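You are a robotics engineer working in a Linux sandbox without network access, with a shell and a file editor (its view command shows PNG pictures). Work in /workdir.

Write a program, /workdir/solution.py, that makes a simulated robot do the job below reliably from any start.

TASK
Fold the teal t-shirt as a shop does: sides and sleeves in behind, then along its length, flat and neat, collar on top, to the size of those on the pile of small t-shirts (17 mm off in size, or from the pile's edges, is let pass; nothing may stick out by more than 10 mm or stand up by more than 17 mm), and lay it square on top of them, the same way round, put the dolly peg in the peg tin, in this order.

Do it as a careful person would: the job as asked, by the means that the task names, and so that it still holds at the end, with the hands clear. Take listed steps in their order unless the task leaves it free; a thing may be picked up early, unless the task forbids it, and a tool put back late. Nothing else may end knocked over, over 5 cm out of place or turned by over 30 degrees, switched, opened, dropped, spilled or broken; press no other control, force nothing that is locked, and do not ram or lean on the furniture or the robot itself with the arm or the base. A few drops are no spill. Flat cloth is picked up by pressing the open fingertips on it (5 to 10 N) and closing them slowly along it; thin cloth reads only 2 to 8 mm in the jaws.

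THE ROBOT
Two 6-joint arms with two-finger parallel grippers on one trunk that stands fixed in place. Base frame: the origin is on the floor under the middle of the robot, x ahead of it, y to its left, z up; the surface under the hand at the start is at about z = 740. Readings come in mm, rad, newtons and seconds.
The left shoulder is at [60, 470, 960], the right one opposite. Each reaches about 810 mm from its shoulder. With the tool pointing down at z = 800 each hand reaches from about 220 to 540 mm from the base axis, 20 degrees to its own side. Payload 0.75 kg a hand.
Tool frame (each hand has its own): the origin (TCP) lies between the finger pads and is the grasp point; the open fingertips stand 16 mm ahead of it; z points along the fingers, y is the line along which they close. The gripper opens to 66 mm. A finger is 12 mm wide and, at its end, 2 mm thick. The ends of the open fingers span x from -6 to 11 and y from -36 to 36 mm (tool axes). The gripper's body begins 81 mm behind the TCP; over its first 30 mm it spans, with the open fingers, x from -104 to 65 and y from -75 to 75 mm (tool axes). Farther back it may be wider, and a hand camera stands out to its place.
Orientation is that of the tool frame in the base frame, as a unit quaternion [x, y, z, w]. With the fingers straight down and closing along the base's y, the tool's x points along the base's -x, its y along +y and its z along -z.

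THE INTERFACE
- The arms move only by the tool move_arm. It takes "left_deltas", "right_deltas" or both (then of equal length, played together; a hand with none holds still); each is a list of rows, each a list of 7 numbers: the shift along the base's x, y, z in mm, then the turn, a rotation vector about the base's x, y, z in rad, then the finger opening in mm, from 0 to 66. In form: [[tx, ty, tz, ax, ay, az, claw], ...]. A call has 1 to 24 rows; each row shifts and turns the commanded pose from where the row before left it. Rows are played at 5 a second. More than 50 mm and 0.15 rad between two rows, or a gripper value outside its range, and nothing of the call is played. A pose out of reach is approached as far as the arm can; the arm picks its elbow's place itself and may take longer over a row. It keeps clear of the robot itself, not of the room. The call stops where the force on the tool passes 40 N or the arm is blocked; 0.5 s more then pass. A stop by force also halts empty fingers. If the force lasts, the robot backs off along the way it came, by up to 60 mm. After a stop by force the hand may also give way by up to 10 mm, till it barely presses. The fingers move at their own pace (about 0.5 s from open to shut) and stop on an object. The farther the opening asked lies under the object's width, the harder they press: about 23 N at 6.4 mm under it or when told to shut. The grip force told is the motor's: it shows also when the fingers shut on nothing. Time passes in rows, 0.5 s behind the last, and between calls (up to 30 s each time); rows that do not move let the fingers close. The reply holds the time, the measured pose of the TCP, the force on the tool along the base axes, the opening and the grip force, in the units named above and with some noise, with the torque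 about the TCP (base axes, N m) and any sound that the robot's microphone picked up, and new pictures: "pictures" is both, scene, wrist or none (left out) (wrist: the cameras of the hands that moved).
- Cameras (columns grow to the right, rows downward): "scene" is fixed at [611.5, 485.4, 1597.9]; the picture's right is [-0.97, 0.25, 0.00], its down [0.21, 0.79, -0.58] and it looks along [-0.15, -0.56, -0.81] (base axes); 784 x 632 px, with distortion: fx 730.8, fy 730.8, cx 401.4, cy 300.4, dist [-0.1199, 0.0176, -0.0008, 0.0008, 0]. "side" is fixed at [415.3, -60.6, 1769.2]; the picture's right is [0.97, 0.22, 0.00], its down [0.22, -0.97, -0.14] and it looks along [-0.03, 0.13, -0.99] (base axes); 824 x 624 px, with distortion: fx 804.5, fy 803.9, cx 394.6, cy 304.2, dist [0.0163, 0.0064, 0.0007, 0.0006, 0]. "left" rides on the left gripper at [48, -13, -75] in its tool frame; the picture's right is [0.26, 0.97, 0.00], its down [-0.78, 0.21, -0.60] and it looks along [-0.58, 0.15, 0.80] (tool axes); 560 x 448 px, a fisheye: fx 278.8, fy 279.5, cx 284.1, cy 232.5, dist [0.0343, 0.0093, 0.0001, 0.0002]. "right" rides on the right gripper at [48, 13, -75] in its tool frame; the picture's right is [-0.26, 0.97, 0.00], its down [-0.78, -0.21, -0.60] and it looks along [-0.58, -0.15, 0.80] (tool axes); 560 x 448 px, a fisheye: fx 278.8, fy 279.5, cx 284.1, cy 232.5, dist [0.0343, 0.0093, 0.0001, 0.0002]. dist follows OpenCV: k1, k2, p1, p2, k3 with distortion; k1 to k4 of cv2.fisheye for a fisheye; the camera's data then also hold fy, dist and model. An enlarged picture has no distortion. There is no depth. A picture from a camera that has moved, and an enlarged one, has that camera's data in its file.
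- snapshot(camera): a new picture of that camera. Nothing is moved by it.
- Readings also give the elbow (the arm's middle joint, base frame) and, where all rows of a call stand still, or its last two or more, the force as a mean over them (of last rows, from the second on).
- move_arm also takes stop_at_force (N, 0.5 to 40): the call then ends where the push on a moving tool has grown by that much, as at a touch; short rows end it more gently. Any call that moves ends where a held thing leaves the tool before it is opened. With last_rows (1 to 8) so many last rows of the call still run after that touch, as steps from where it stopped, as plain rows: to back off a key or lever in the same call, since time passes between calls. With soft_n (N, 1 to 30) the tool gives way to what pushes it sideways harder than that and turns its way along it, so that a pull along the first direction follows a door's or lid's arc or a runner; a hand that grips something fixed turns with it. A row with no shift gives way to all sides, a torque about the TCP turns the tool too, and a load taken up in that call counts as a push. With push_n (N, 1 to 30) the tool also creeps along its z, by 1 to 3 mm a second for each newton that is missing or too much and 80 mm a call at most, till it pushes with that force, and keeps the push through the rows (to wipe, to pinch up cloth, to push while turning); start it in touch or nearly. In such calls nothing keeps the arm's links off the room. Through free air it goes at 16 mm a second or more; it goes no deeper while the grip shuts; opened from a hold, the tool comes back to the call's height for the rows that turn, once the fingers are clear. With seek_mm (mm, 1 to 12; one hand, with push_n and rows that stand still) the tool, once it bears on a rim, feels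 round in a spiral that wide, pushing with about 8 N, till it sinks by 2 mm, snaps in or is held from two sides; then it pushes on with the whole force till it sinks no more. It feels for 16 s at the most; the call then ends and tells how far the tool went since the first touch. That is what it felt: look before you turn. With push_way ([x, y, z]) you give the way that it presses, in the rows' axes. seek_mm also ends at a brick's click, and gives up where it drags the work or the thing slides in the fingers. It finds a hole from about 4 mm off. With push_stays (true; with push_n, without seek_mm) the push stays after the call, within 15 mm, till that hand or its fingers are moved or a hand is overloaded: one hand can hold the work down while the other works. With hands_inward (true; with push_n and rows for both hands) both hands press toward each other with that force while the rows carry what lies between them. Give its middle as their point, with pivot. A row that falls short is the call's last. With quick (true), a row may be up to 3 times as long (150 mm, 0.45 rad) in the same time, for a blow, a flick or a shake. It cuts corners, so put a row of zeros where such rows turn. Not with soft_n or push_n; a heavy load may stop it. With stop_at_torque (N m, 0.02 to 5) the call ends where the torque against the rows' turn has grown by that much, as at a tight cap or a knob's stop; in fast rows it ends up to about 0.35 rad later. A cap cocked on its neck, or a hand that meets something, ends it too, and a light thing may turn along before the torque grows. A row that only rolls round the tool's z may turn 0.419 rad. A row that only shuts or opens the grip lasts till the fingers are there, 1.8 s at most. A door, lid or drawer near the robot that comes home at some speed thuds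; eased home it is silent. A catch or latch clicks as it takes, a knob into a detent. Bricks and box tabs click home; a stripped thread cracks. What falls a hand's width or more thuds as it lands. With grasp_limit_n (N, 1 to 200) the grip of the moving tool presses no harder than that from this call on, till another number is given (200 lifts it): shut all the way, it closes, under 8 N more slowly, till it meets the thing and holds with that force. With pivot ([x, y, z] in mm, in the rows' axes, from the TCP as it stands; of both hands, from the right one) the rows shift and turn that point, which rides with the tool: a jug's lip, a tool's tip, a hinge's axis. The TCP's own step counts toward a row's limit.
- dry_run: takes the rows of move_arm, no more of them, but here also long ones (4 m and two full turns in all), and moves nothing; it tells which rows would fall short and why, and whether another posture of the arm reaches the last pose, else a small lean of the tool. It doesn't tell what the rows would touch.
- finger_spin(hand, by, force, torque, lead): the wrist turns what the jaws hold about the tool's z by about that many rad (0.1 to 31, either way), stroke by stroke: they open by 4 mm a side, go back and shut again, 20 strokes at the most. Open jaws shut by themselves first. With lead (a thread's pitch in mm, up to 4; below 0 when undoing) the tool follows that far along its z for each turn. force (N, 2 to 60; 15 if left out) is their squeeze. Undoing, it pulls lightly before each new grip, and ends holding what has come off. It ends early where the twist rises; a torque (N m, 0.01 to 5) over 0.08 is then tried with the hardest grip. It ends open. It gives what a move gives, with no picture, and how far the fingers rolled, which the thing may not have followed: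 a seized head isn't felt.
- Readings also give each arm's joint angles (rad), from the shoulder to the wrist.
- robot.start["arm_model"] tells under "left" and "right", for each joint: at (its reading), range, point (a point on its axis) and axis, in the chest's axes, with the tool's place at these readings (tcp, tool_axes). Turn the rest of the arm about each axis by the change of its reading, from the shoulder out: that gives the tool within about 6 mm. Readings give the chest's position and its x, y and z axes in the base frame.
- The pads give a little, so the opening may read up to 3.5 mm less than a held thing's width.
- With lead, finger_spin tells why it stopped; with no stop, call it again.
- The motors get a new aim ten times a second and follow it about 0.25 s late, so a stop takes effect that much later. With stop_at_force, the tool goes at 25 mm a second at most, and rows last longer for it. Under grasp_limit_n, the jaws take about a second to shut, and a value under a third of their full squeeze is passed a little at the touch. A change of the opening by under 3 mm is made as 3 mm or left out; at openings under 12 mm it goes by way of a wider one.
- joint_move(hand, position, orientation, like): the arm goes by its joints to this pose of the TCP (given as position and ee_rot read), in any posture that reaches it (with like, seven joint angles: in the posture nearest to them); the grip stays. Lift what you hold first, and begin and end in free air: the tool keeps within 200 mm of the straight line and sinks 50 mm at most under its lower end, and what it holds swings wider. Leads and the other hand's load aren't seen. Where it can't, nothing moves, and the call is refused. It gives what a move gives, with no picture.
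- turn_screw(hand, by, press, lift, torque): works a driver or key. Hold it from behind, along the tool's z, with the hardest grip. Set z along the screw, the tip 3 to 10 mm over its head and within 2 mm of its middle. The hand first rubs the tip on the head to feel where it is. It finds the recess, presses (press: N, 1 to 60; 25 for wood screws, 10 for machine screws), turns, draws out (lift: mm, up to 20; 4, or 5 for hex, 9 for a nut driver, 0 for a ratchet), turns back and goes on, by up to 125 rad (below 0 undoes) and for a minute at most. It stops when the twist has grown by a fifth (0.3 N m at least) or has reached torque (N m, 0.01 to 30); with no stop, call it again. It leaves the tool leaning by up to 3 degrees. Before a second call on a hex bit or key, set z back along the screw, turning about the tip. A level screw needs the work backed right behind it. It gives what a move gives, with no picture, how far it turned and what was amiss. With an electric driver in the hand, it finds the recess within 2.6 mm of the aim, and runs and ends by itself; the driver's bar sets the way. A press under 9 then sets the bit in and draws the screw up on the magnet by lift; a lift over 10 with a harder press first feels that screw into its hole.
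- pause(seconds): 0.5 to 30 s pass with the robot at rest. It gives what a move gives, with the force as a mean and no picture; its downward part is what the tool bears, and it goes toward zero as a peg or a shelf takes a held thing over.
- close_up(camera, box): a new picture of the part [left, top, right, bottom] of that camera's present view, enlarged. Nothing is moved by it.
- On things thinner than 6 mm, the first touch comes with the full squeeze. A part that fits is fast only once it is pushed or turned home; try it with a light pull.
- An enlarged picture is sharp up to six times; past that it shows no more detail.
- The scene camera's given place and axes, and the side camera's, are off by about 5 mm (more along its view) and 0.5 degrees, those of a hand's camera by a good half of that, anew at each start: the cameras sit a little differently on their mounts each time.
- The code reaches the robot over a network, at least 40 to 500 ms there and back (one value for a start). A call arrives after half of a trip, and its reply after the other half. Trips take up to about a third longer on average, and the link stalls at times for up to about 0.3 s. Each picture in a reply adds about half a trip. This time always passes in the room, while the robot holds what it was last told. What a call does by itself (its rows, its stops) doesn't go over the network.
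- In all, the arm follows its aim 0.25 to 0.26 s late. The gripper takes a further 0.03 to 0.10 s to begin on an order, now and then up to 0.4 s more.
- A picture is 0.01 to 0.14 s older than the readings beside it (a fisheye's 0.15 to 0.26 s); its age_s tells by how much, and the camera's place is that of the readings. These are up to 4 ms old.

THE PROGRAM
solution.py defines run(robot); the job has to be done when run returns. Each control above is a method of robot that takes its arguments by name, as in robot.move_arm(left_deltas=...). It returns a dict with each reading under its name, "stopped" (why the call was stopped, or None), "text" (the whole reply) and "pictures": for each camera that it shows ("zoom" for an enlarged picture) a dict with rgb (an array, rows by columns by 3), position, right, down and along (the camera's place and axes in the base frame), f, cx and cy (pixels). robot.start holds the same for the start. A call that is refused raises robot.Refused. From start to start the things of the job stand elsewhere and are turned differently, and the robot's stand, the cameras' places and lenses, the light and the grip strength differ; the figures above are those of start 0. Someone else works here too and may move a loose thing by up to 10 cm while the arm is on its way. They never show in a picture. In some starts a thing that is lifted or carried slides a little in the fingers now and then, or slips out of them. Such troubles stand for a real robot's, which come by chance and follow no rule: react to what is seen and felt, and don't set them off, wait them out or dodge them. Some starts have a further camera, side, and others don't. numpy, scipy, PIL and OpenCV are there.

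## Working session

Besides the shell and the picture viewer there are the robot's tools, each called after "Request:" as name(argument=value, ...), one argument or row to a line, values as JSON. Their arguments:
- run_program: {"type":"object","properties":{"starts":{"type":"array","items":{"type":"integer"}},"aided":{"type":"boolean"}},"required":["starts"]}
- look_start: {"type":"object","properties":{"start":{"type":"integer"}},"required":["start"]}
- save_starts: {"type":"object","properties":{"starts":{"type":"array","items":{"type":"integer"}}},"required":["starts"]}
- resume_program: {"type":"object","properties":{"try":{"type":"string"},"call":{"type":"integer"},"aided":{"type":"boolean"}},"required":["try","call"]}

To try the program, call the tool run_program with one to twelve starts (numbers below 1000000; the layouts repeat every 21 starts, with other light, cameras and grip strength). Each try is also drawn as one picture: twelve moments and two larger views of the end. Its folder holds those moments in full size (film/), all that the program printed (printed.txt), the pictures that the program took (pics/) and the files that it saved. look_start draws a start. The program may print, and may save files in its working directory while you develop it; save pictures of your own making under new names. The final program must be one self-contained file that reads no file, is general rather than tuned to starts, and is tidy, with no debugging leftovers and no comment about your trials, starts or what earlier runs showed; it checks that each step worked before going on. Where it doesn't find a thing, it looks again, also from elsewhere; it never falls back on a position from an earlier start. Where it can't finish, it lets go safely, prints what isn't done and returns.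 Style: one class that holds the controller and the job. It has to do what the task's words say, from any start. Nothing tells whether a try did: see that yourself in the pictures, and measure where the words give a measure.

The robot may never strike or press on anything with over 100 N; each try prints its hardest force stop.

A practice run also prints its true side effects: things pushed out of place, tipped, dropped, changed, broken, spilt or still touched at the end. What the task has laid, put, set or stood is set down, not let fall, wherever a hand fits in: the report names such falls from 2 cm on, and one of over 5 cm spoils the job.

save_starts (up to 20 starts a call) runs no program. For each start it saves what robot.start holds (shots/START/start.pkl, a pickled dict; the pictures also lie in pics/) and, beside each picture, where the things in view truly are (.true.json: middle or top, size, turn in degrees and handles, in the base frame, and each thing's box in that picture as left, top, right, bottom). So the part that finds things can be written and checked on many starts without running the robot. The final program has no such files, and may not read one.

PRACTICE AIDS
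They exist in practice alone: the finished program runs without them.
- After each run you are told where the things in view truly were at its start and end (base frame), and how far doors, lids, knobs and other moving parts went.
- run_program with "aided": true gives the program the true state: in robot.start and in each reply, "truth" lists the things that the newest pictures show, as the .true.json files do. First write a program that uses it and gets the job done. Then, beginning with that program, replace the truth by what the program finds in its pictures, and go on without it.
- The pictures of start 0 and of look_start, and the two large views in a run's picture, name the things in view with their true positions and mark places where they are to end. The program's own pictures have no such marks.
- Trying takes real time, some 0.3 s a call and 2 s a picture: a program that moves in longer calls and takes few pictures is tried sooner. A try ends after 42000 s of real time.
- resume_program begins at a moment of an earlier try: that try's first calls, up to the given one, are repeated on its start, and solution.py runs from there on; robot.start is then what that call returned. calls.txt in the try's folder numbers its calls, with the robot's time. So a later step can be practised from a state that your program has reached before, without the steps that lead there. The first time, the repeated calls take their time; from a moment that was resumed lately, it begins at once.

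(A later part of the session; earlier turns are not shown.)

View /workdir/a.png

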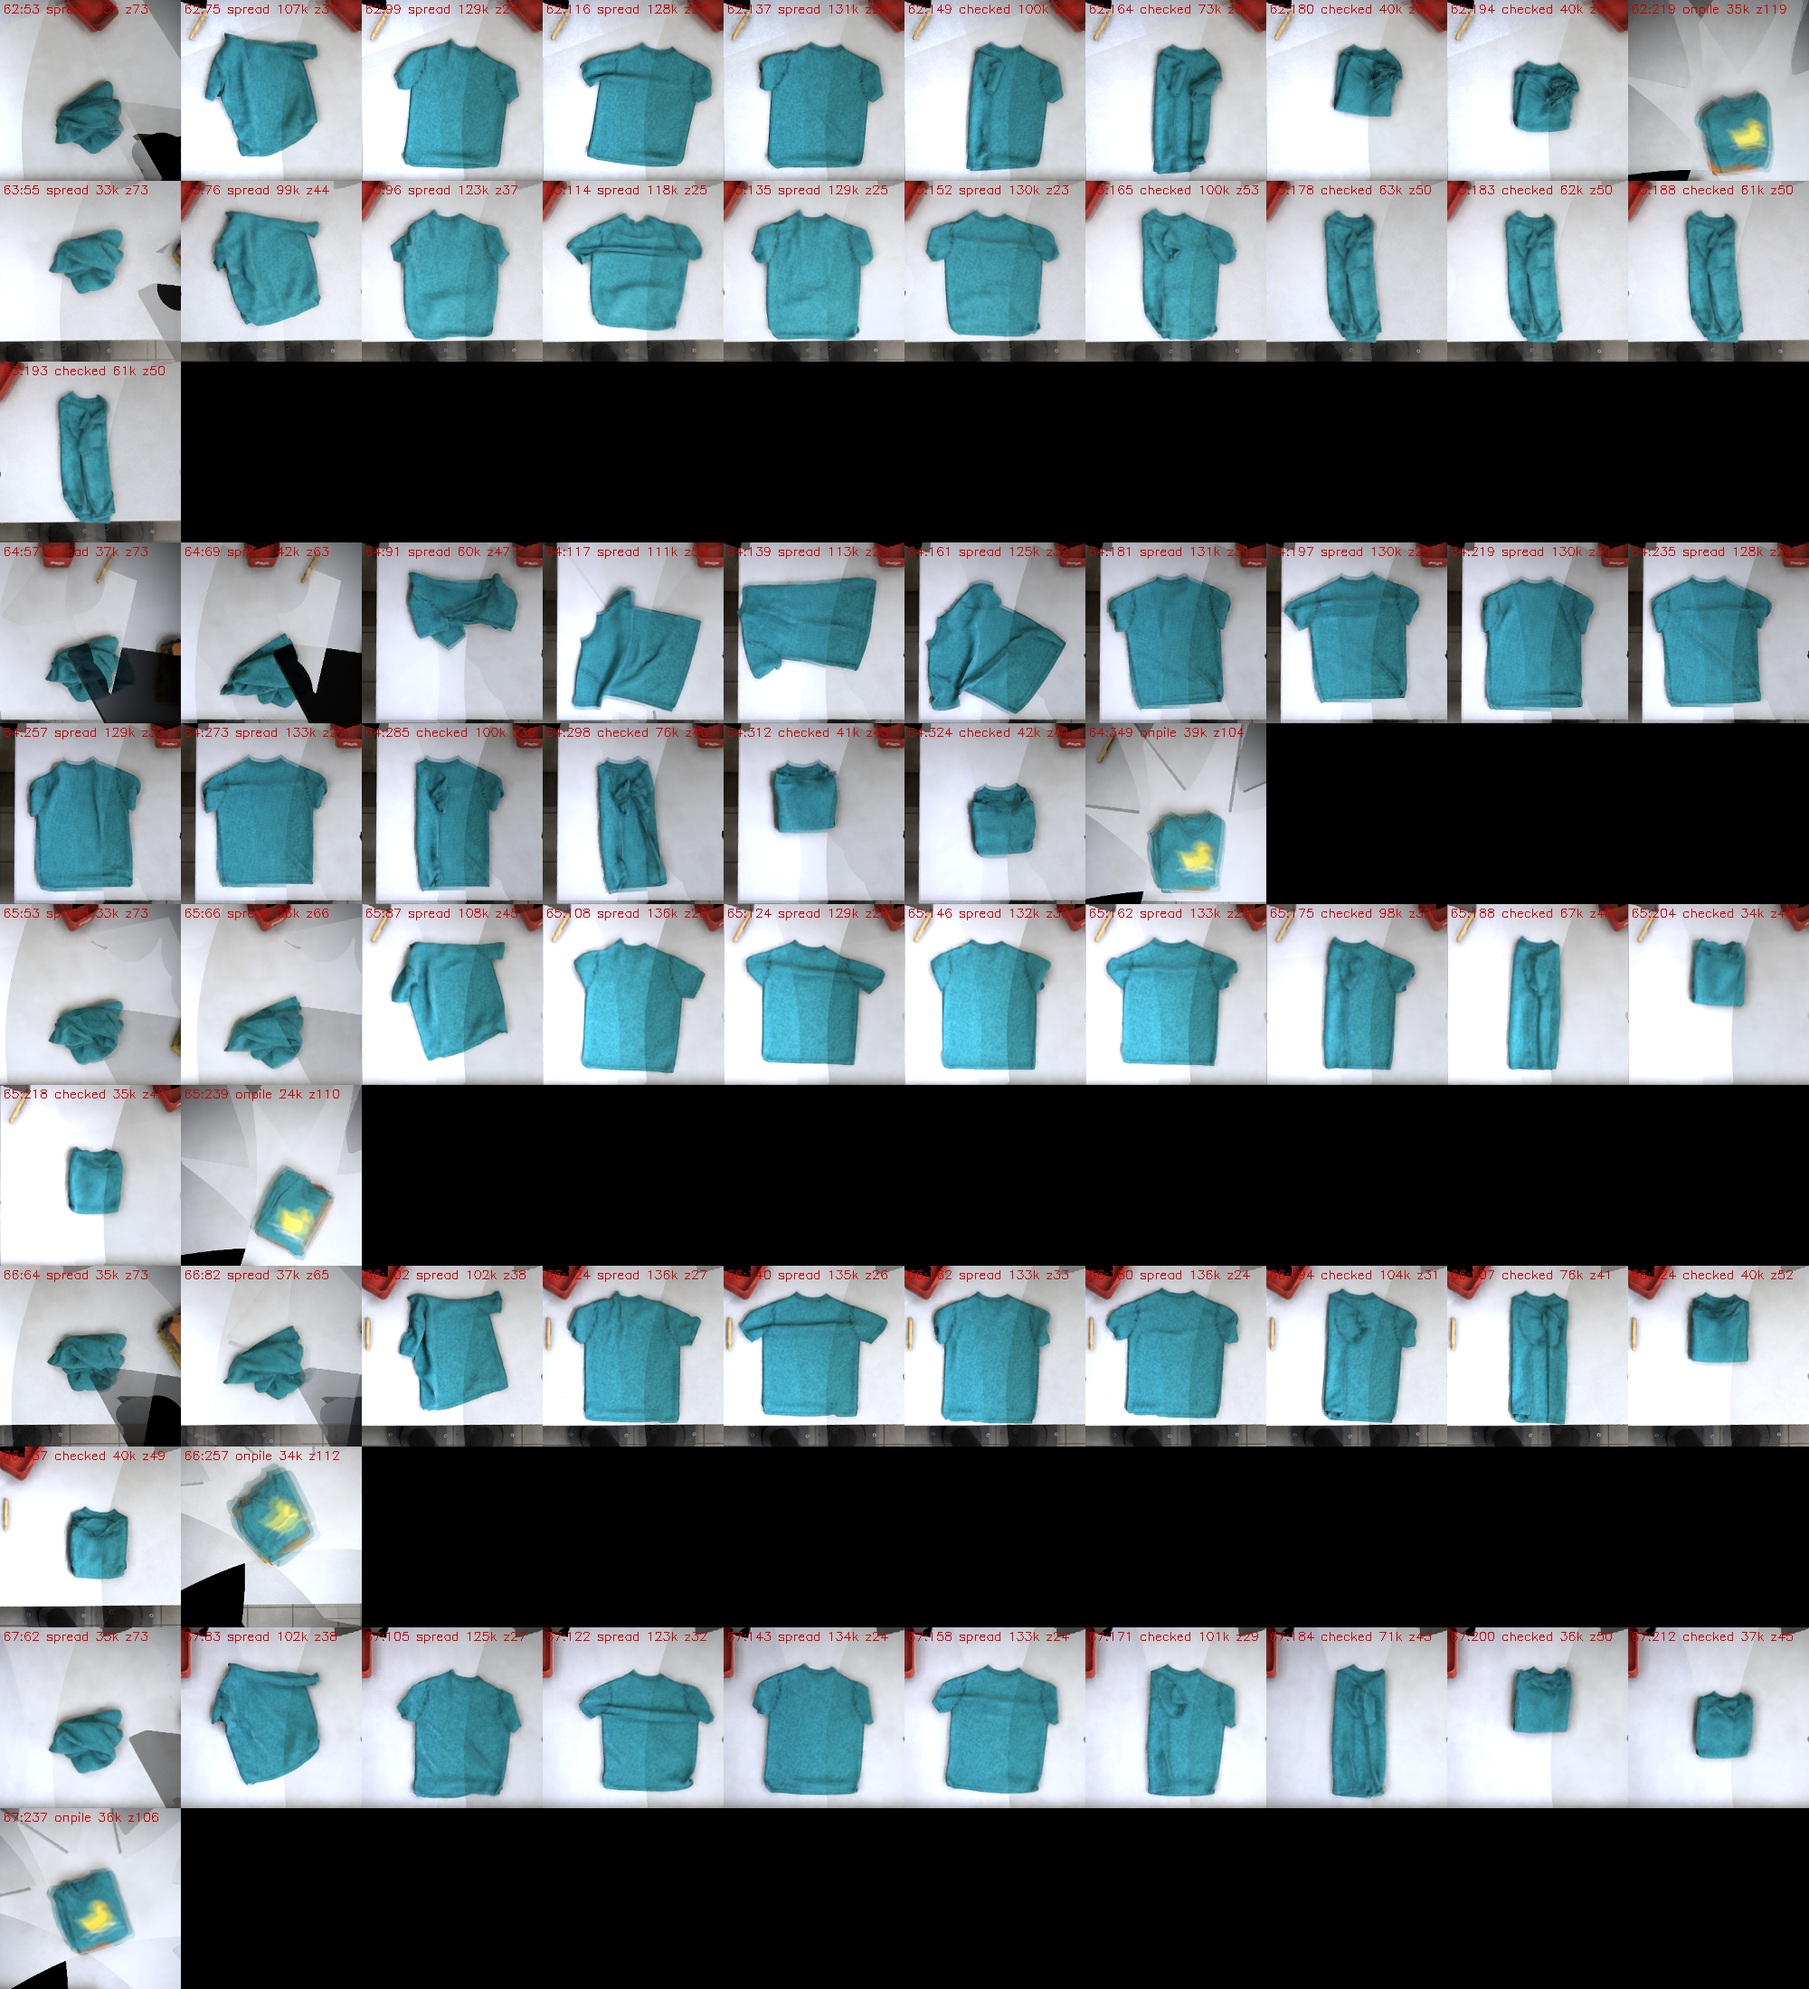

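View /workdir/b.png

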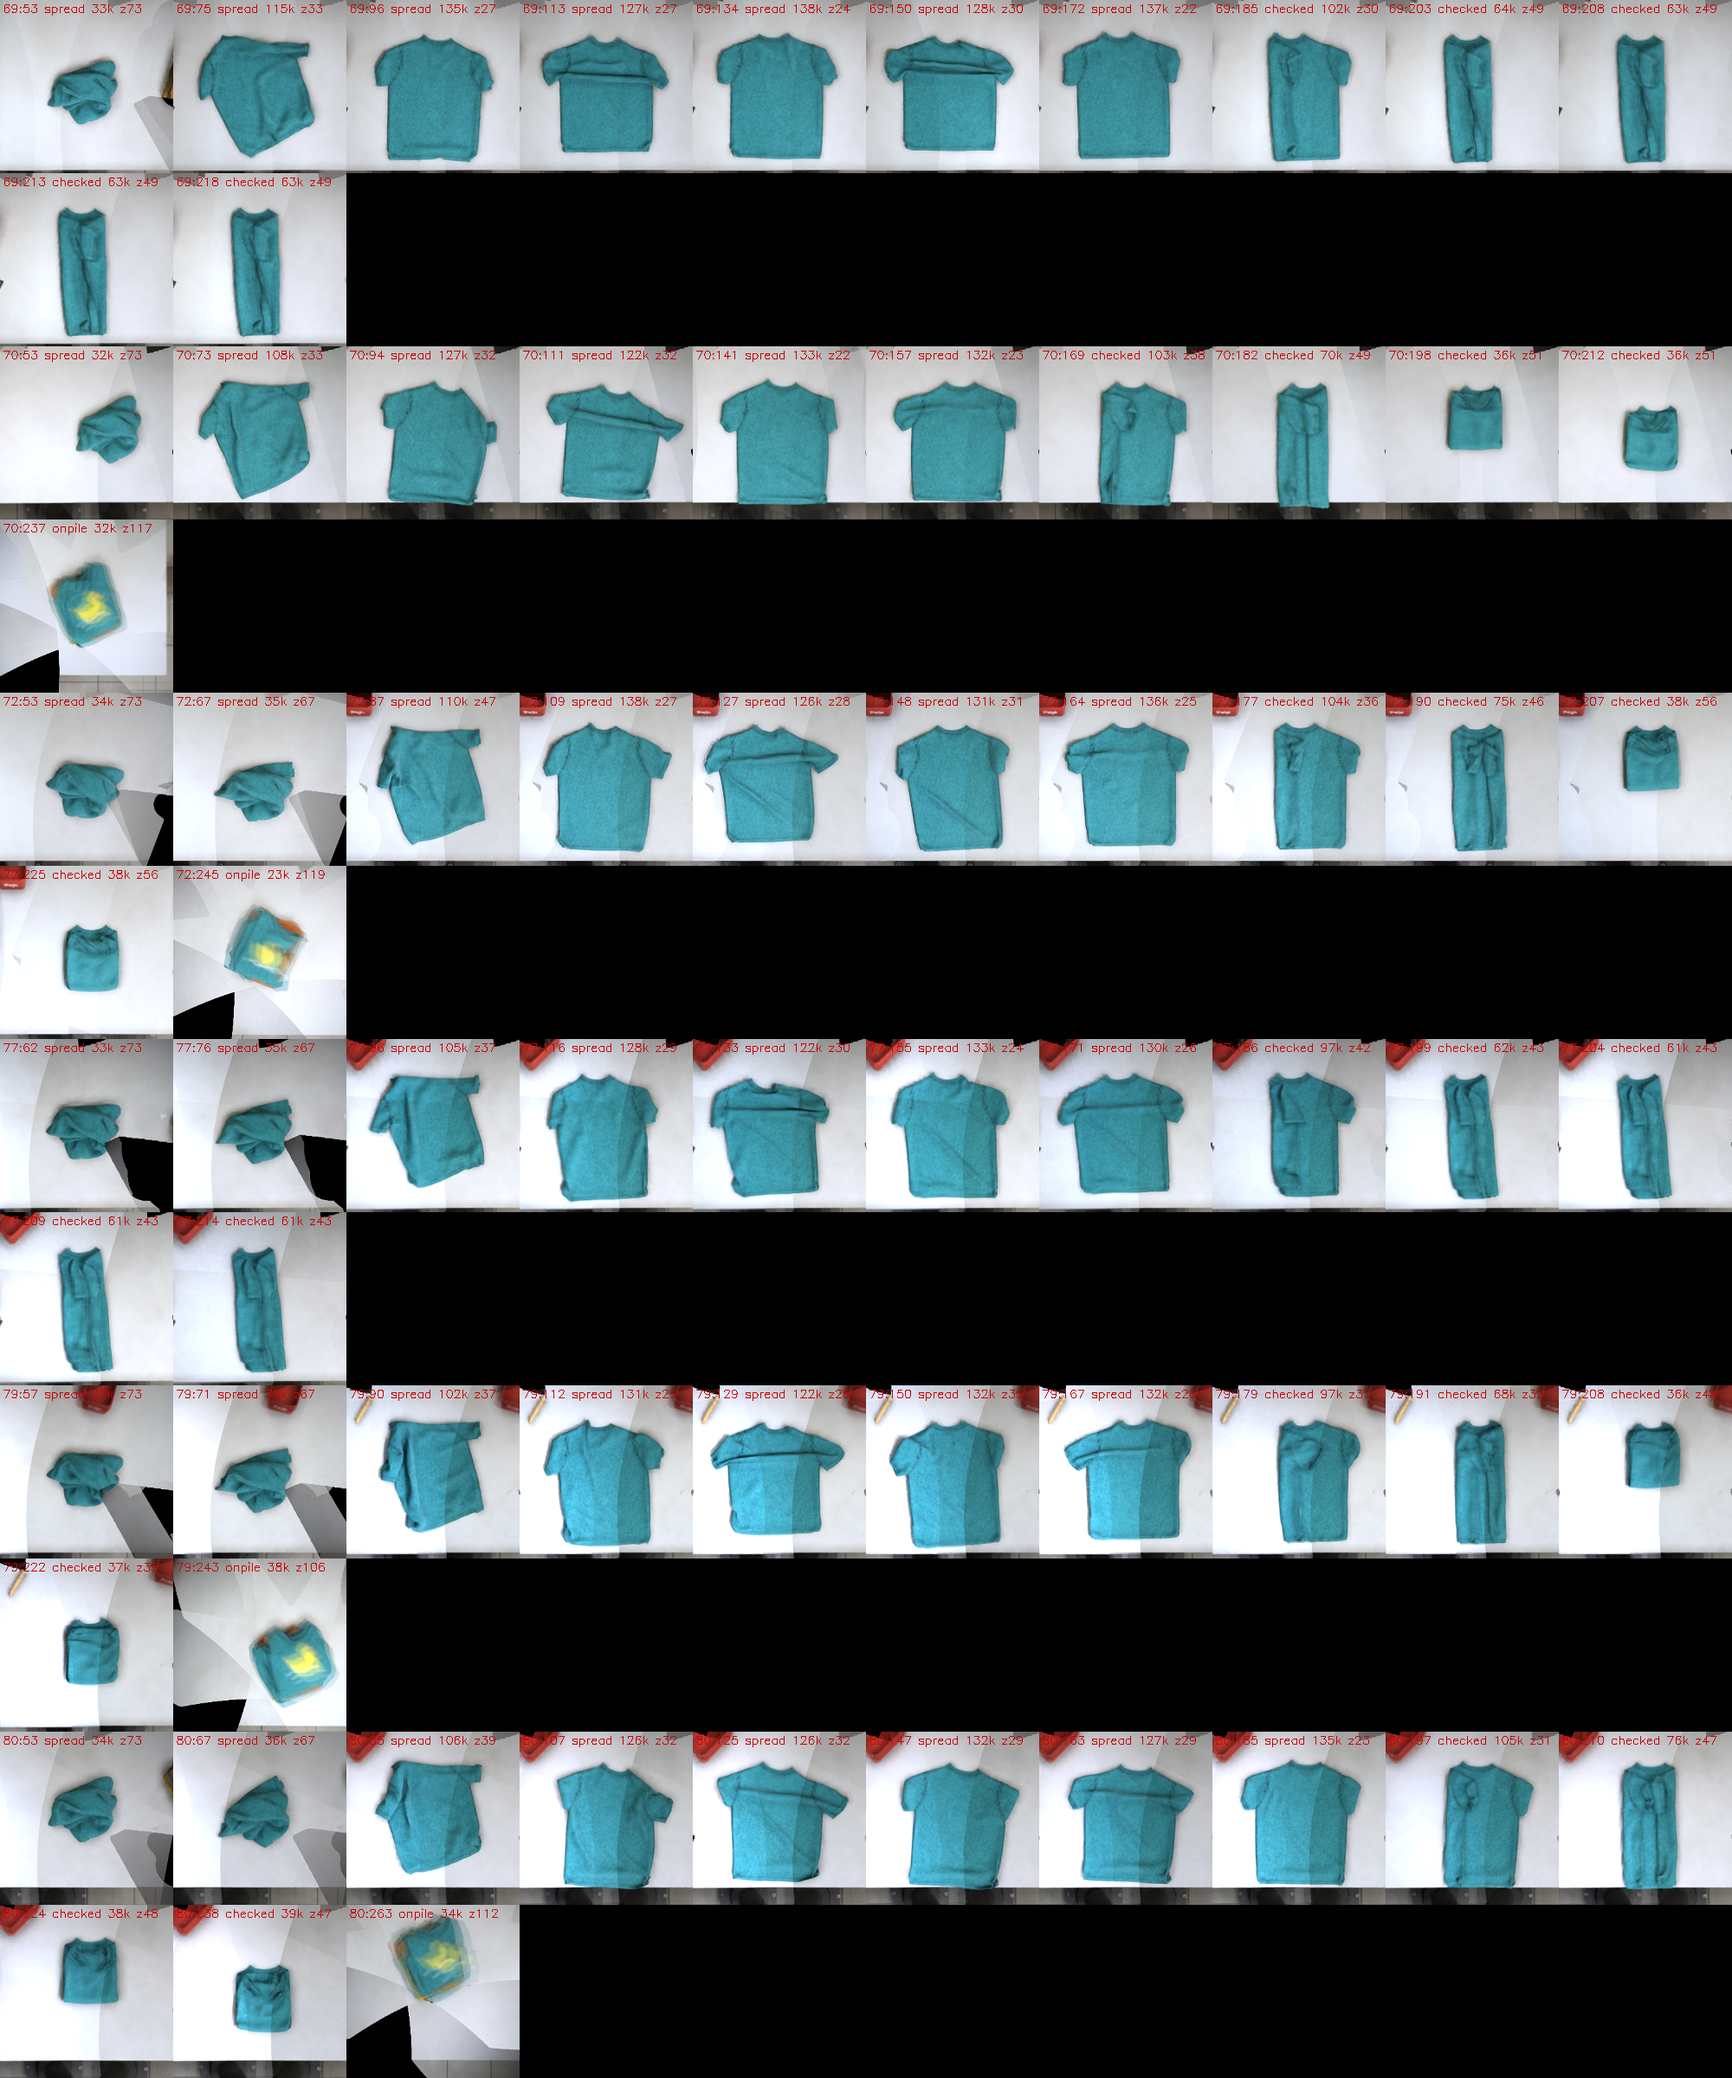

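```bash
cd /workdir && ls && wc -l src/*.py exp.py dev.py solution.py && cat solution.py && cat src/a_geometry.py
```

```text
__pycache__
a.png
b.png
build.py
cam.py
core.py
dev.py
exp.py
layouts.pkl
lib.py
pics
runs
shots
solution.py
src
src_old13
src_old27
start0
tools
view
  212 src/a_geometry.py
  217 src/b_vision.py
   61 src/b_wshirt.py
  217 src/c_control.py
  247 src/d_things.py
  284 src/e_cloth.py
  154 src/f_fold.py
   59 exp.py
   46 dev.py
   17 solution.py
 1514 total
import sys; sys.path.insert(0,'/workdir')
from exp import *
def job(F):
    if START%2: HOW['side']=(0,11,42); core.SIDE_CREASE=17
    if START%4>=2: HOW['force_second']=True
    if START%3==0: HOW['beyond']=0
    say(HOW)
    F.survey(); F.choose_bench()
    for n in('tin','peg'): F.clear_away(n)
    f=F.fold(F.spread())
    if f is None: return say('BAD FOLD')
    zoom(F,'folded',vec(*f.at[:2],760),150)
    pile=F.look_at_pile(); ok=F.stack(f,pile); say('STACK',ok)
    if not ok: F.put_down()
    c=F.look_on_pile(); f=lie(c,FOLDED,pile); squared(c,f.at,-85,65); inspect(F,'end',vec(*pile[:2],815))
    F.put_tin_back(); F.put_peg_in_tin(); F.travel({})
def run(robot): launch(robot,X,job)
"""Fold the teal t-shirt, lay it on the pile, then put the dolly peg in the peg tin.

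Lengths are in mm and angles in rad, in the base frame. A hand pose is the array
[x, y, z, heading, tilt, roll]: where the fingertips are, the way the hand leans, how far
it leans from straight down, and its turn about the fingers.
"""
from contextlib import suppress
from itertools import islice, permutations, product
from types import SimpleNamespace as Bag

import cv2
import numpy as np
from scipy import ndimage
from scipy.optimize import least_squares
from scipy.spatial.transform import Rotation

HANDS = ("left", "right")
SIDE = {"left": 1.0, "right": -1.0}
TABLE = 740.0

# The arm: links, joint axes, and how its soft joints lag (degrees; plain, and per unit of load).
SHOULDER = {hand: np.array([60.0, 470.0 * SIDE[hand], 960.0]) for hand in HANDS}
UPPER_ARM, FOREARM, WRIST, FINGERTIP = 305.9, 300.0, 199.7, 16.0
JOINT_AXES = (2, 1, 1, 0, 1, 0)
TOOL_AXES = np.array([[0.0, 0, 1], [0, 1, 0], [-1, 0, 0]])
SAG = np.radians([0, -1.28, -0.35, 0, -0.5, 0])
FRICTION = np.radians([0.22, 0.54, 0.13, 0.22, 0.28, 0.25])
LOAD_FRICTION = np.radians([0, 0.66, 0.81, 0, 0.3, 0])

# The front top edge of the trunk, which is wider than the table.
TRUNK = np.array([160.0, 0, 840])
# Balls (x, y, z, radius in tool axes) that cover a gripper with its brackets.
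GRIPPER = np.array([
    [2, 0, 0, 22], [0, -18, -35, 32], [0, 18, -35, 32], [0, -50, -92, 36], [0, 50, -92, 36],
    [45, 0, -90, 36], [-60, 0, -105, 34], [-104, 0, -118, 44], [0, 0, -130, 50], [0, 0, -190, 50]], float)
# Outline of one finger as its camera sees it (tool axes, y from the finger's inner face).
FINGER = np.array([
    [-5, -1, 17], [-5, 3, 17], [8, -1, 17], [26, -4, -62], [22, 46, -70], [-20, -3, -70],
    [-12, 50, -44], [-12, 30, -24], [14, 46, -38]], float)

# The top view of the table: row = x, column = y.
CELL = 2.0
GRID = np.stack(np.meshgrid(np.arange(100, 960, CELL), np.arange(-960, 620, CELL), indexing="ij"), -1)


def vec(*values):
    return np.array(values, float)


def norm(v):
    return np.linalg.norm(v, axis=-1)


def unit(v):
    return np.asarray(v, float) / max(norm(v), 1e-9)


def bearing(v):
    return np.arctan2(v[..., 1], v[..., 0])


def way(angle):
    return np.stack([np.cos(angle), np.sin(angle)], -1)


def left_of(v):
    return vec(-v[1], v[0])


def wrap(angle, period=2 * np.pi):
    return (angle + period / 2) % period - period / 2


def turn(axis, angle):
    """Rotation matrix about the x (0), y (1) or z (2) axis."""
    m, i, j = np.eye(3), (axis + 1) % 3, (axis + 2) % 3
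    m[i, i] = m[j, j] = np.cos(angle)
    m[j, i], m[i, j] = np.sin(angle), -np.sin(angle)
    return m


def place(points, at):
    """Points of a thing's own frame, moved to at = (x, y, turn)."""
    out = np.array(points, float)
    out[..., :2] = out[..., :2] @ turn(2, at[2])[:2, :2].T + at[:2]
    return out


def place_all(points, places):
    """Points of a thing's own frame at each of many places."""
    x, y = np.asarray(points, float).T[:2, :, None]
    return places[:, None, :2] + x * way(places[:, 2:]) + y * way(places[:, 2:] + np.pi / 2)


def unplace(points, at):
    return (np.asarray(points, float) - at[:2]) @ turn(2, at[2])[:2, :2]


def raised(z):
    """The change of a pose that lifts it by z."""
    return vec(0, 0, z, 0, 0, 0)


def tool_frame(pose):
    axes = turn(2, pose[3]) @ turn(1, np.pi - pose[4]) @ turn(2, pose[5])
    return pose[:3] - FINGERTIP * axes[:, 2], axes


def arm_chain(hand, q):
    """Forward kinematics: the TCP, the tool's axes, and each joint's axis and place."""
    frame, point, axes, points = np.eye(3), SHOULDER[hand], [], []
    for axis, length, angle in zip(JOINT_AXES, (0, UPPER_ARM, FOREARM, 0, WRIST, 0), q):
        axes.append(frame[:, axis])
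        points.append(point)
        frame = frame @ turn(axis, angle)
        point = point + frame[:, 0] * length
    return point, frame @ TOOL_AXES, np.array(axes), np.array(points)


def arm_joints(hand, tcp, axes):
    """Inverse kinematics, elbow up."""
    w = tcp - WRIST * axes[:, 2] - SHOULDER[hand]
    d = np.clip(norm(w), 50, UPPER_ARM + FOREARM - 0.01)
    lift = np.arccos((UPPER_ARM ** 2 + d * d - FOREARM ** 2) / (2 * UPPER_ARM * d))
    bend = np.arccos((d * d - UPPER_ARM ** 2 - FOREARM ** 2) / (2 * UPPER_ARM * FOREARM))
    base, raised = bearing(w), -np.arctan2(w[2], norm(w[:2])) - lift
    m = (turn(2, base) @ turn(1, raised + bend)).T @ axes @ TOOL_AXES.T
    return vec(base, raised, bend, np.arctan2(m[1, 0], -m[2, 0]), np.arccos(np.clip(m[0, 0], -1, 1)),
               np.arctan2(m[0, 1], m[0, 2]))


def reachable(hand, pose, bend=0.4):
    """Whether a pose keeps the elbow bent by so much, the joints in their ranges and the gripper off the trunk."""
    tcp, axes = tool_frame(pose)
    q = arm_joints(hand, tcp, axes)
    if not (bend < q[2] < 2.7 and -3.0 < q[1] < -0.23 and abs(q[3]) < 2.4 and 0.33 < q[4] < 2.1 and abs(q[5]) < 2.9):
        return False
    beyond = np.maximum(tcp + GRIPPER[:, :3] @ axes.T - TRUNK, 0)
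    return (np.hypot(beyond[:, 0], beyond[:, 2]) - GRIPPER[:, 3]).min() > 15


def joint_lag(hand, q, going):
    """How far the command has to lead each joint, for the ways (-1 to 1) in which they last moved."""
    tcp, _, axes, points = arm_chain(hand, q)
    load = np.zeros(6)
    for mass, at, last in ((1.03, points[2], 1), (0.68, points[3], 2), (1.0, tcp, 5)):
        load[:last + 1] -= mass * np.cross(axes, at - points)[:last + 1, 2] / 1000
    return SAG * load + going * (FRICTION + LOAD_FRICTION * abs(load))


def outward(hand, point):
    """The bearing of a point from the hand's shoulder."""
    return bearing(point[..., :2] - SHOULDER[hand][:2])


def holding(grasp, at, skew=0.0):
    """The pose of a grasp (given in a thing's own frame) on the thing at a place, or None if it is out of reach."""
    if norm(at[:2] - SHOULDER[grasp.hand][:2]) > 680 + 200 * grasp.tilt:
        return None
    tip = place(grasp.tip, at)
    home = outward(grasp.hand, tip)
    pose = vec(*tip, home + wrap(at[2] + grasp.heading + skew - home), grasp.tilt, 0)
    return pose if abs(pose[3] - home) < 2.2 and reachable(grasp.hand, pose) else None


def edge_pose(edge, x, z, tilt, opening=0.0):
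    """A pose with one finger over the other, leaning along a frame's x, the lower fingertip at x and the height z."""
    return vec(*place(vec(x + np.cos(tilt) * opening / 2, 0, z + np.sin(tilt) * opening / 2), edge), edge[2], tilt, np.pi / 2)


def arm_balls(hand, tcp, axes):
    """Middles and radii of balls that cover an arm."""
    shoulder, elbow, wrist = arm_chain(hand, arm_joints(hand, tcp, axes))[3][1:4]
    links = np.vstack([np.linspace(wrist, elbow, 7), np.linspace(elbow, shoulder, 7)])
    return np.vstack([tcp + GRIPPER[:, :3] @ axes.T, links]), np.r_[GRIPPER[:, 3], [45.0] * 14]


def balls_gap(a, b):
    return (norm(a[0][:, None] - b[0]) - a[1][:, None] - b[1]).min()


def clearance(poses):
    """The gap between the two arms in these poses."""
    return balls_gap(*(arm_balls(hand, *tool_frame(poses[hand])) for hand in HANDS))


def pose_options(hand, tip, heading, tilt):
    """The poses with the fingertips at tip that the arm reaches, best first: near a heading and tilt, the elbow bent."""
    home = outward(hand, tip)
    heading = home + wrap(heading - home)
    steepest = np.interp(tip[2] - TABLE, (5, 110, 300), (0.84, 1.2, 1.6))
    leans = np.array(list(product([heading, *(home + np.arange(-2.1, 2.2, 0.14))],
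                                  [min(tilt, steepest), *np.arange(steepest, -0.1, -0.06)])))
    along = np.c_[np.sin(leans[:, 1:]) * way(leans[:, 0]), -np.cos(leans[:, 1])]
    stretch = norm(tip - (WRIST + FINGERTIP) * along - SHOULDER[hand])
    costs = (leans - (heading, tilt)) ** 2 @ (1, 0.6) + (np.maximum(stretch - 560, 0) / 50) ** 2
    for i in np.argsort(costs):
        pose = vec(*tip, *leans[i], 0)
        if stretch[i] < 600 and reachable(hand, pose):
            yield Bag(pose=pose, cost=costs[i], balls=arm_balls(hand, *tool_frame(pose)))


def poses_at(tips, likes):
    """For each hand a pose at its tip, near its liked (heading, tilt), the hands clear of each other; or None."""
    for count in (1, 12, 70):
        options = [list(islice(pose_options(hand, tips[hand], *likes[hand]), count)) for hand in tips]
        for choice in sorted(product(*options), key=lambda choice: sum(option.cost for option in choice)):
            if len(choice) == 1 or balls_gap(choice[0].balls, choice[1].balls) > 18:
                return {hand: option.pose for hand, option in zip(tips, choice)}
    return None
```

```bash
cd /workdir && cat src/b_vision.py src/b_wshirt.py
```

```text
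def project(view, points):
    """Pixels of points in a view; far outside the picture where the camera cannot see them."""
    p = (points - view.position) @ view.axes
    r = np.hypot(p[..., 0], p[..., 1]) + 1e-9
    k = view.dist
    if view.fisheye:
        t = np.arctan2(r, p[..., 2])
        flat = p[..., :2] * (t * (1 + t * t * (k[0] + t * t * (k[1] + t * t * (k[2] + t * t * k[3])))) / r)[..., None]
        hidden = t > 2.0
    else:
        flat = p[..., :2] / np.maximum(p[..., 2:], 1e-3)
        x, y = flat[..., 0], flat[..., 1]
        s = np.minimum(x * x + y * y, 2.0)
        flat = flat * (1 + s * (k[0] + s * (k[1] + s * k[4])))[..., None] + np.stack(
            [2 * k[2] * x * y + k[3] * (s + 2 * x * x), k[2] * (s + 2 * y * y) + 2 * k[3] * x * y], -1)
        hidden = s > 1.5
    return np.where(hidden[..., None], -1e4, flat * view.focal + view.centre)


def ground(view, pixels, z):
    """Where the rays through some pixels meet the height z."""
    m = (np.asarray(pixels, float).reshape(-1, 1, 2) - view.centre) / view.focal
    undo = cv2.fisheye.undistortPoints if view.fisheye else cv2.undistortPoints
    rays = np.c_[undo(m, np.eye(3), view.dist)[:, 0], np.ones(len(m))] @ view.axes.T
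    return (view.position + rays * ((z - view.position[2]) / np.minimum(rays[:, 2], -1e-3))[:, None])[:, :2]


def from_above(view, image, z, grid=GRID):
    """An image of a view, drawn on the grid at the height z."""
    uv = project(view, np.dstack([grid, np.full(grid.shape[:2], z)])).astype(np.float32)
    return cv2.remap(image.astype(np.float32), uv[..., 0], uv[..., 1], cv2.INTER_LINEAR)


def cells(points):
    """Grid (column, row) of table points."""
    return ((np.asarray(points)[..., :2] - GRID[0, 0]) / CELL)[..., ::-1]


def sample(image, points):
    at = np.moveaxis(cells(points)[..., ::-1], -1, 0)
    return ndimage.map_coordinates(np.asarray(image, np.float32), at, order=1, mode="nearest")


def draw(polygon):
    mask = np.zeros(GRID.shape[:2], np.uint8)
    return cv2.fillPoly(mask, [np.int32(cells(polygon) * 16)], 1, shift=4) > 0


def depth_in(mask):
    """Distance to the mask's border, positive inside."""
    inside, outside = (cv2.distanceTransform(np.uint8(m), cv2.DIST_L2, 5) for m in (mask, ~mask))
    return CELL * np.where(mask, inside - 0.5, 0.5 - outside)


def largest(mask):
    count, labels, stats, _ = cv2.connectedComponentsWithStats(np.uint8(mask), connectivity=4)
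    return labels == 1 + stats[1:, cv2.CC_STAT_AREA].argmax() if count > 1 else mask


def outline(mask):
    """The border of a mask as table points, counterclockwise, one for each cell's length."""
    line = max(cv2.findContours(np.uint8(mask), cv2.RETR_EXTERNAL, cv2.CHAIN_APPROX_NONE)[0], key=len)[:, 0]
    line = ndimage.gaussian_filter1d(line[:, ::-1] * CELL + GRID[0, 0], 1.0, axis=0, mode="wrap")
    line = line if cv2.contourArea(np.float32(line), True) > 0 else line[::-1]
    run = np.r_[0, np.cumsum(norm(np.diff(line, axis=0)))]
    return np.stack([np.interp(np.arange(0, run[-1], CELL), run, c) for c in line.T], -1)


def border(polygon):
    ends = zip(polygon, np.roll(polygon, -1, axis=0))
    return np.vstack([np.linspace(a, b, int(norm(b - a) / 6), endpoint=False) for a, b in ends])


def settle(depth, points, at):
    """The place near at where the points lie best on a mask's border, given the depth in that mask."""
    return least_squares(lambda at: sample(depth, place(points, at)), at, loss="soft_l1", f_scale=2,
                         x_scale=(1, 1, 0.01), max_nfev=60).x


def colour_masks(rgb, white):
    """Which pixels show what, by their colour against the table's."""
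    light = cv2.GaussianBlur(rgb, (0, 0), 0.7).astype(np.float32) / np.float32(white)
    hue, sat, val = cv2.split(cv2.cvtColor(light, cv2.COLOR_RGB2HSV))
    level = np.percentile(val, 97)
    return Bag(
        teal=(hue > 150) & (hue < 215) & (sat > 0.27) & (val > 0.04 * level),
        tin=((hue < 14) | (hue > 340)) & (sat > 0.42) & (val > 0.1 * level),
        pile=(hue > 14) & (hue < 34) & (sat > 0.45) & (val > 0.25 * level),
        peg=(hue > 22) & (hue < 52) & (sat > 0.2) & (val > 0.3 * level),
        duck=(hue > 38) & (hue < 75) & (sat > 0.35) & (val > 0.25 * level),
        table=(sat < 0.16) & (val > 0.62 * level),
        dark=(sat < 0.45) & (val < 0.3 * level), val=val / level)


def mirrored(half):
    """A whole outline from its left half."""
    half = np.array(half, float)
    return np.vstack([half, half[::-1] * vec(1, -1)])


def rounded_box(length, width, radius, heights):
    ring = [vec(length / 2 - radius, width / 2 - radius) * np.sign(way(a)) + radius * way(a)
            for a in np.arange(0.01, 6.28, np.pi / 8)]
    return np.array([[*p, TABLE + z] for z in heights for p in ring])


# The solid things: points on their skin (long side along x), and the height of their middle.
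PILE_TOP = TABLE + 62
FOLDED = mirrored([(97, 0), (101, 32), (108, 50), (89, 89), (-10, 89), (-98, 83), (-106, 72), (-109, 0)])
NECKLINE = vec(100, 0) - vec(57, 55) * way(np.linspace(-1.1, 1.1, 15))
THINGS = {
    "tin": Bag(skin=np.vstack([rounded_box(149, 99, 19, (6, 49)), rounded_box(140, 90, 15, (1,))]), z=TABLE + 25),
    "peg": Bag(skin=np.vstack([rounded_box(107, 15, 6, (7,)), rounded_box(100, 8, 3, (1, 14))]), z=TABLE + 7),
    "pile": Bag(skin=np.array([[*p, z] for p in FOLDED for z in (PILE_TOP - 11, PILE_TOP - 4)]), z=PILE_TOP - 8)}
SPOKES = np.array([way(a) for a in np.arange(6) * np.pi / 6])


def extent(pixels):
    """Middle and half width of a blob along each spoke."""
    along = pixels @ SPOKES.T
    return np.array([along.max(0) + along.min(0), along.max(0) - along.min(0)]) / 2


def sightings(view, name):
    """The blobs of a view that could be the thing, each with its rough place and whether it is wholly seen."""
    thing, found = THINGS[name], []
    count, labels, stats, _ = cv2.connectedComponentsWithStats(np.uint8(getattr(view.masks, name)))
    for label in 1 + np.flatnonzero(stats[1:, cv2.CC_STAT_AREA] > 40):
        blob = np.uint8(labels == label)
        ring = cv2.dilate(blob, np.ones((7, 7))) > blob
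        hull = cv2.convexHull(cv2.findNonZero(blob))[:, 0].astype(float)
        spots = ground(view, hull, thing.z)
        if spots[:, 0].min() < 120 or abs(spots).max() > 960 or blob.sum() < 0.45 * cv2.contourArea(np.float32(hull)):
            continue
        centre = vec(*cv2.minAreaRect(np.float32(spots))[0])
        seen = extent(hull) + [[0], [0.5]]
        turns = np.arange(0, 2 * np.pi if name == "pile" else np.pi, 0.05)
        misfit = [abs(extent(project(view, place(thing.skin, vec(*centre, a))))[1] - seen[1]).mean() for a in turns]
        whole = view.free[ring].all() and view.masks.dark[ring].mean() < 0.3
        if min(misfit) < 1 + (0.13 if whole or name == "peg" else 0.3) * seen[1].mean():
            found.append(Bag(view=view, seen=seen, whole=whole, at=vec(*centre, turns[np.argmin(misfit)])))
    return found


def sighting_error(sighting, name, at):
    model = extent(project(sighting.view, place(THINGS[name].skin, at)))
    return ((model - sighting.seen) * [[0.6], [0.25]]).ravel()


def agreeing(found, within):
    """The biggest group of sightings that tell the same place."""
    groups = [[b for b in found if norm(a.at[:2] - b.at[:2]) < within] for a in found]
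    return max(groups, key=lambda g: len({id(s.view) for s in g}), default=[])


def sharpness(view):
    """How well a view shows each cell of the table: better from near and from straight above."""
    ray = np.dstack([GRID, np.full(GRID.shape[:2], TABLE)]) - view.position
    return ray[..., 2] ** 2 / (ray * ray).sum(-1) ** 2


def table_room(views, used):
    """Each cell's distance from the table's near edges: long straight steps in brightness around the used cells."""
    inside = GRID[used].mean(0)
    slope, total = 0, 1e-12
    for view in views:
        m = view.masks
        plain = view.free & (cv2.dilate(np.uint8(m.teal | m.tin | m.duck), np.ones((5, 5))) == 0)
        weight = cv2.erode(np.uint8(from_above(view, plain, TABLE) > 0.99), np.ones((9, 9))) * sharpness(view)
        shade = cv2.GaussianBlur(np.log(from_above(view, m.val, TABLE) + 0.15), (0, 0), 1.5)
        slope = slope + np.dstack(np.gradient(shade)) * weight[..., None]
        total = total + weight
    slope = slope / total[..., None]
    steep = (norm(slope) > 0.006) & (GRID[..., 0] > 200)
    points, slope = GRID[steep] - inside, slope[steep]

    def edge(angle):
        square = -slope @ way(angle) > 0.9 * norm(slope)
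        reach = np.int32(np.clip(points[square] @ way(angle) / CELL, 0, 599))
        length = CELL * np.bincount(reach, np.minimum(norm(slope[square]) / 0.015, 1), 600)
        length[:int(((GRID[used] - inside) @ way(angle)).max() / CELL) - 10] = 0
        strong = np.flatnonzero(length > max(260, 0.5 * length.max()))
        return length.max(), (strong[0] + length[strong[0]:strong[0] + 8].argmax()) * CELL if len(strong) else 2000

    skew = max(np.radians(np.arange(-60, 60, 0.7)), key=lambda a: edge(a + np.pi)[0] + edge(a + np.pi / 2)[0])
    rooms = [edge(skew + a)[1] - (GRID - inside) @ way(skew + a) for a in np.arange(1, 4) * np.pi / 2]
    return np.minimum(np.min(rooms, axis=0), GRID[..., 0] - 200)


def cloth_map(views, z=TABLE + 4):
    """The shirt from above: the cells that every view which sees them shows as cloth."""
    cloth, seen = np.ones(GRID.shape[:2], np.float32), np.zeros(GRID.shape[:2], bool)
    duck = np.zeros(GRID.shape[:2], np.float32)
    for view in views:
        m = view.masks
        teal = m.teal & view.free
        whole = ndimage.binary_fill_holes(teal)
        count, labels = cv2.connectedComponents(np.uint8(m.duck & view.free))
        for label in np.unique(labels[cv2.dilate(np.uint8(teal), np.ones((5, 5))) > 0])[1:]:
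            blob = np.uint8(labels == label)
            if teal[cv2.dilate(blob, np.ones((7, 7))) > cv2.dilate(blob, np.ones((3, 3)))].mean() > 0.4:
                whole |= cv2.dilate(blob, np.ones((3, 3))) > 0
        whole = ndimage.binary_fill_holes(whole)
        sees = from_above(view, view.free & (whole | ~m.dark), z) > 0.99
        cloth = np.where(sees, np.minimum(cloth, from_above(view, cv2.GaussianBlur(np.float32(whole), (0, 0), 0.6), z)), cloth)
        duck = np.maximum(duck, from_above(view, m.duck & whole, z))
        seen |= sees
    mask = largest(cv2.morphologyEx(np.uint8(seen & (cloth > 0.5)), cv2.MORPH_OPEN, np.ones((3, 3))) > 0)
    area = mask.sum() * CELL ** 2
    if area < 6000:
        return None
    mask = ndimage.binary_fill_holes(mask)
    rim = cv2.dilate(np.uint8(mask), np.ones((5, 5))) > mask
    return Bag(mask=mask, area=area, centre=GRID[mask].mean(0), outline=outline(mask), depth=depth_in(mask),
               duck=GRID[mask & (duck > 0.5)], hidden=1 - seen[rim].mean(), views=views)


# The shirt in its own frame: the origin in the middle of the hem, x toward the collar.
HALF_WIDTH, LENGTH, HALF_FOLDED, FOLDED_LENGTH = 156.0, 428.0, 91.0, 224.0
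SIDE_OUT = [(0, 0), (0, HALF_WIDTH), (245, HALF_WIDTH), (226, 182), (298, 234), (385, 135), (LENGTH, 48), (LENGTH - 9, 0)]
SIDE_IN = [(0, 0), (0, HALF_FOLDED), (406, HALF_FOLDED), (LENGTH, 48), (LENGTH - 9, 0)]
SHIRT, STRIP = mirrored(SIDE_OUT), mirrored(SIDE_IN)
HALF_DONE = np.vstack([SIDE_IN, SHIRT[len(SIDE_OUT):]])


def corners(cloth, radius=28):
    """The outline's convex corners, each with the way it points and how sharp it is (0 straight, 0.5 square)."""
    disc = np.array([r * way(a) for r in np.linspace(0.3, 1, 4) * radius for a in np.arange(24) * np.pi / 12])
    covered = sample(cloth.mask, cloth.outline[:, None] + disc)
    sharp = 1 - 2 * covered.mean(1)
    peaks = np.flatnonzero((sharp == ndimage.maximum_filter1d(sharp, 21, mode="wrap")) & (sharp > 0.12))
    return [Bag(index=i, point=cloth.outline[i], out=-unit(covered[i] @ disc), sharp=sharp[i]) for i in peaks]


def edges(cloth):
    """The stretches of the outline from corner to corner, counterclockwise, the most like the hem first."""
    found = []
    for first, second in permutations(corners(cloth), 2):
        span = second.point - first.point
        line = np.roll(cloth.outline, -first.index, axis=0) - first.point
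        end = (second.index - first.index) % len(line)
        bulge = abs(line[:end] @ left_of(unit(span))).max()
        steps = np.array([20, 45, 70])
        sides = np.vstack([line[-steps], line[(end + steps) % len(line)] - span])
        slants = wrap(bearing(sides) - bearing(span) - np.pi / 2)
        doubt = ((norm(span) - 303) / 28) ** 2 + (bulge / 24) ** 2 + np.log1p((slants / 0.45) ** 2).sum() / 1.5
        found.append(Bag(ends=(first, second), length=norm(span), bulge=bulge, doubt=doubt,
                         frame=vec(*(first.point + span / 2), bearing(span) + np.pi / 2)))
    return sorted(found, key=lambda edge: edge.doubt)


def lie(cloth, shape, at):
    """How the cloth lies against a shape: the shape's place, their overlap, and the cloth's bounds in that frame."""
    at = settle(cloth.depth, border(shape), at)
    mask, local = draw(place(shape, at)), unplace(cloth.outline, at)
    return Bag(at=at, overlap=(mask & cloth.mask).sum() / (mask | cloth.mask).sum(), low=local.min(0), high=local.max(0))


def sleeve_area(cloth, at):
    """How much cloth lies beside the body, on the side where it is less."""
    x, y = unplace(GRID[cloth.mask], at).T
    return min(((x > 190) & (y * side > HALF_WIDTH - 6)).sum() for side in (1, -1)) * CELL ** 2


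def side_edge(cloth, at, side, start, end):
    """The straight line y(x), in a frame, along one side of the cloth between two values of x."""
    x, y = unplace(cloth.outline, at).T
    along = (x > start) & (x < end) & (y * side > 0)
    return np.poly1d(np.polyfit(x[along], y[along], 1))


def squared(cloth, at, start, end):
    """A folded shirt in the frame midway between a stretch of its sides: its bounds, and its width there."""
    left, right = (side_edge(cloth, at, side, start, end) for side in (1, -1))
    middle = (left + right) / 2
    at = vec(*place(vec(0, middle(0)), at), at[2] + np.arctan(middle[1]))
    local = unplace(cloth.outline, at)
    return Bag(at=at, low=local.min(0), high=local.max(0), width=(left - right)((start + end) / 2))
```

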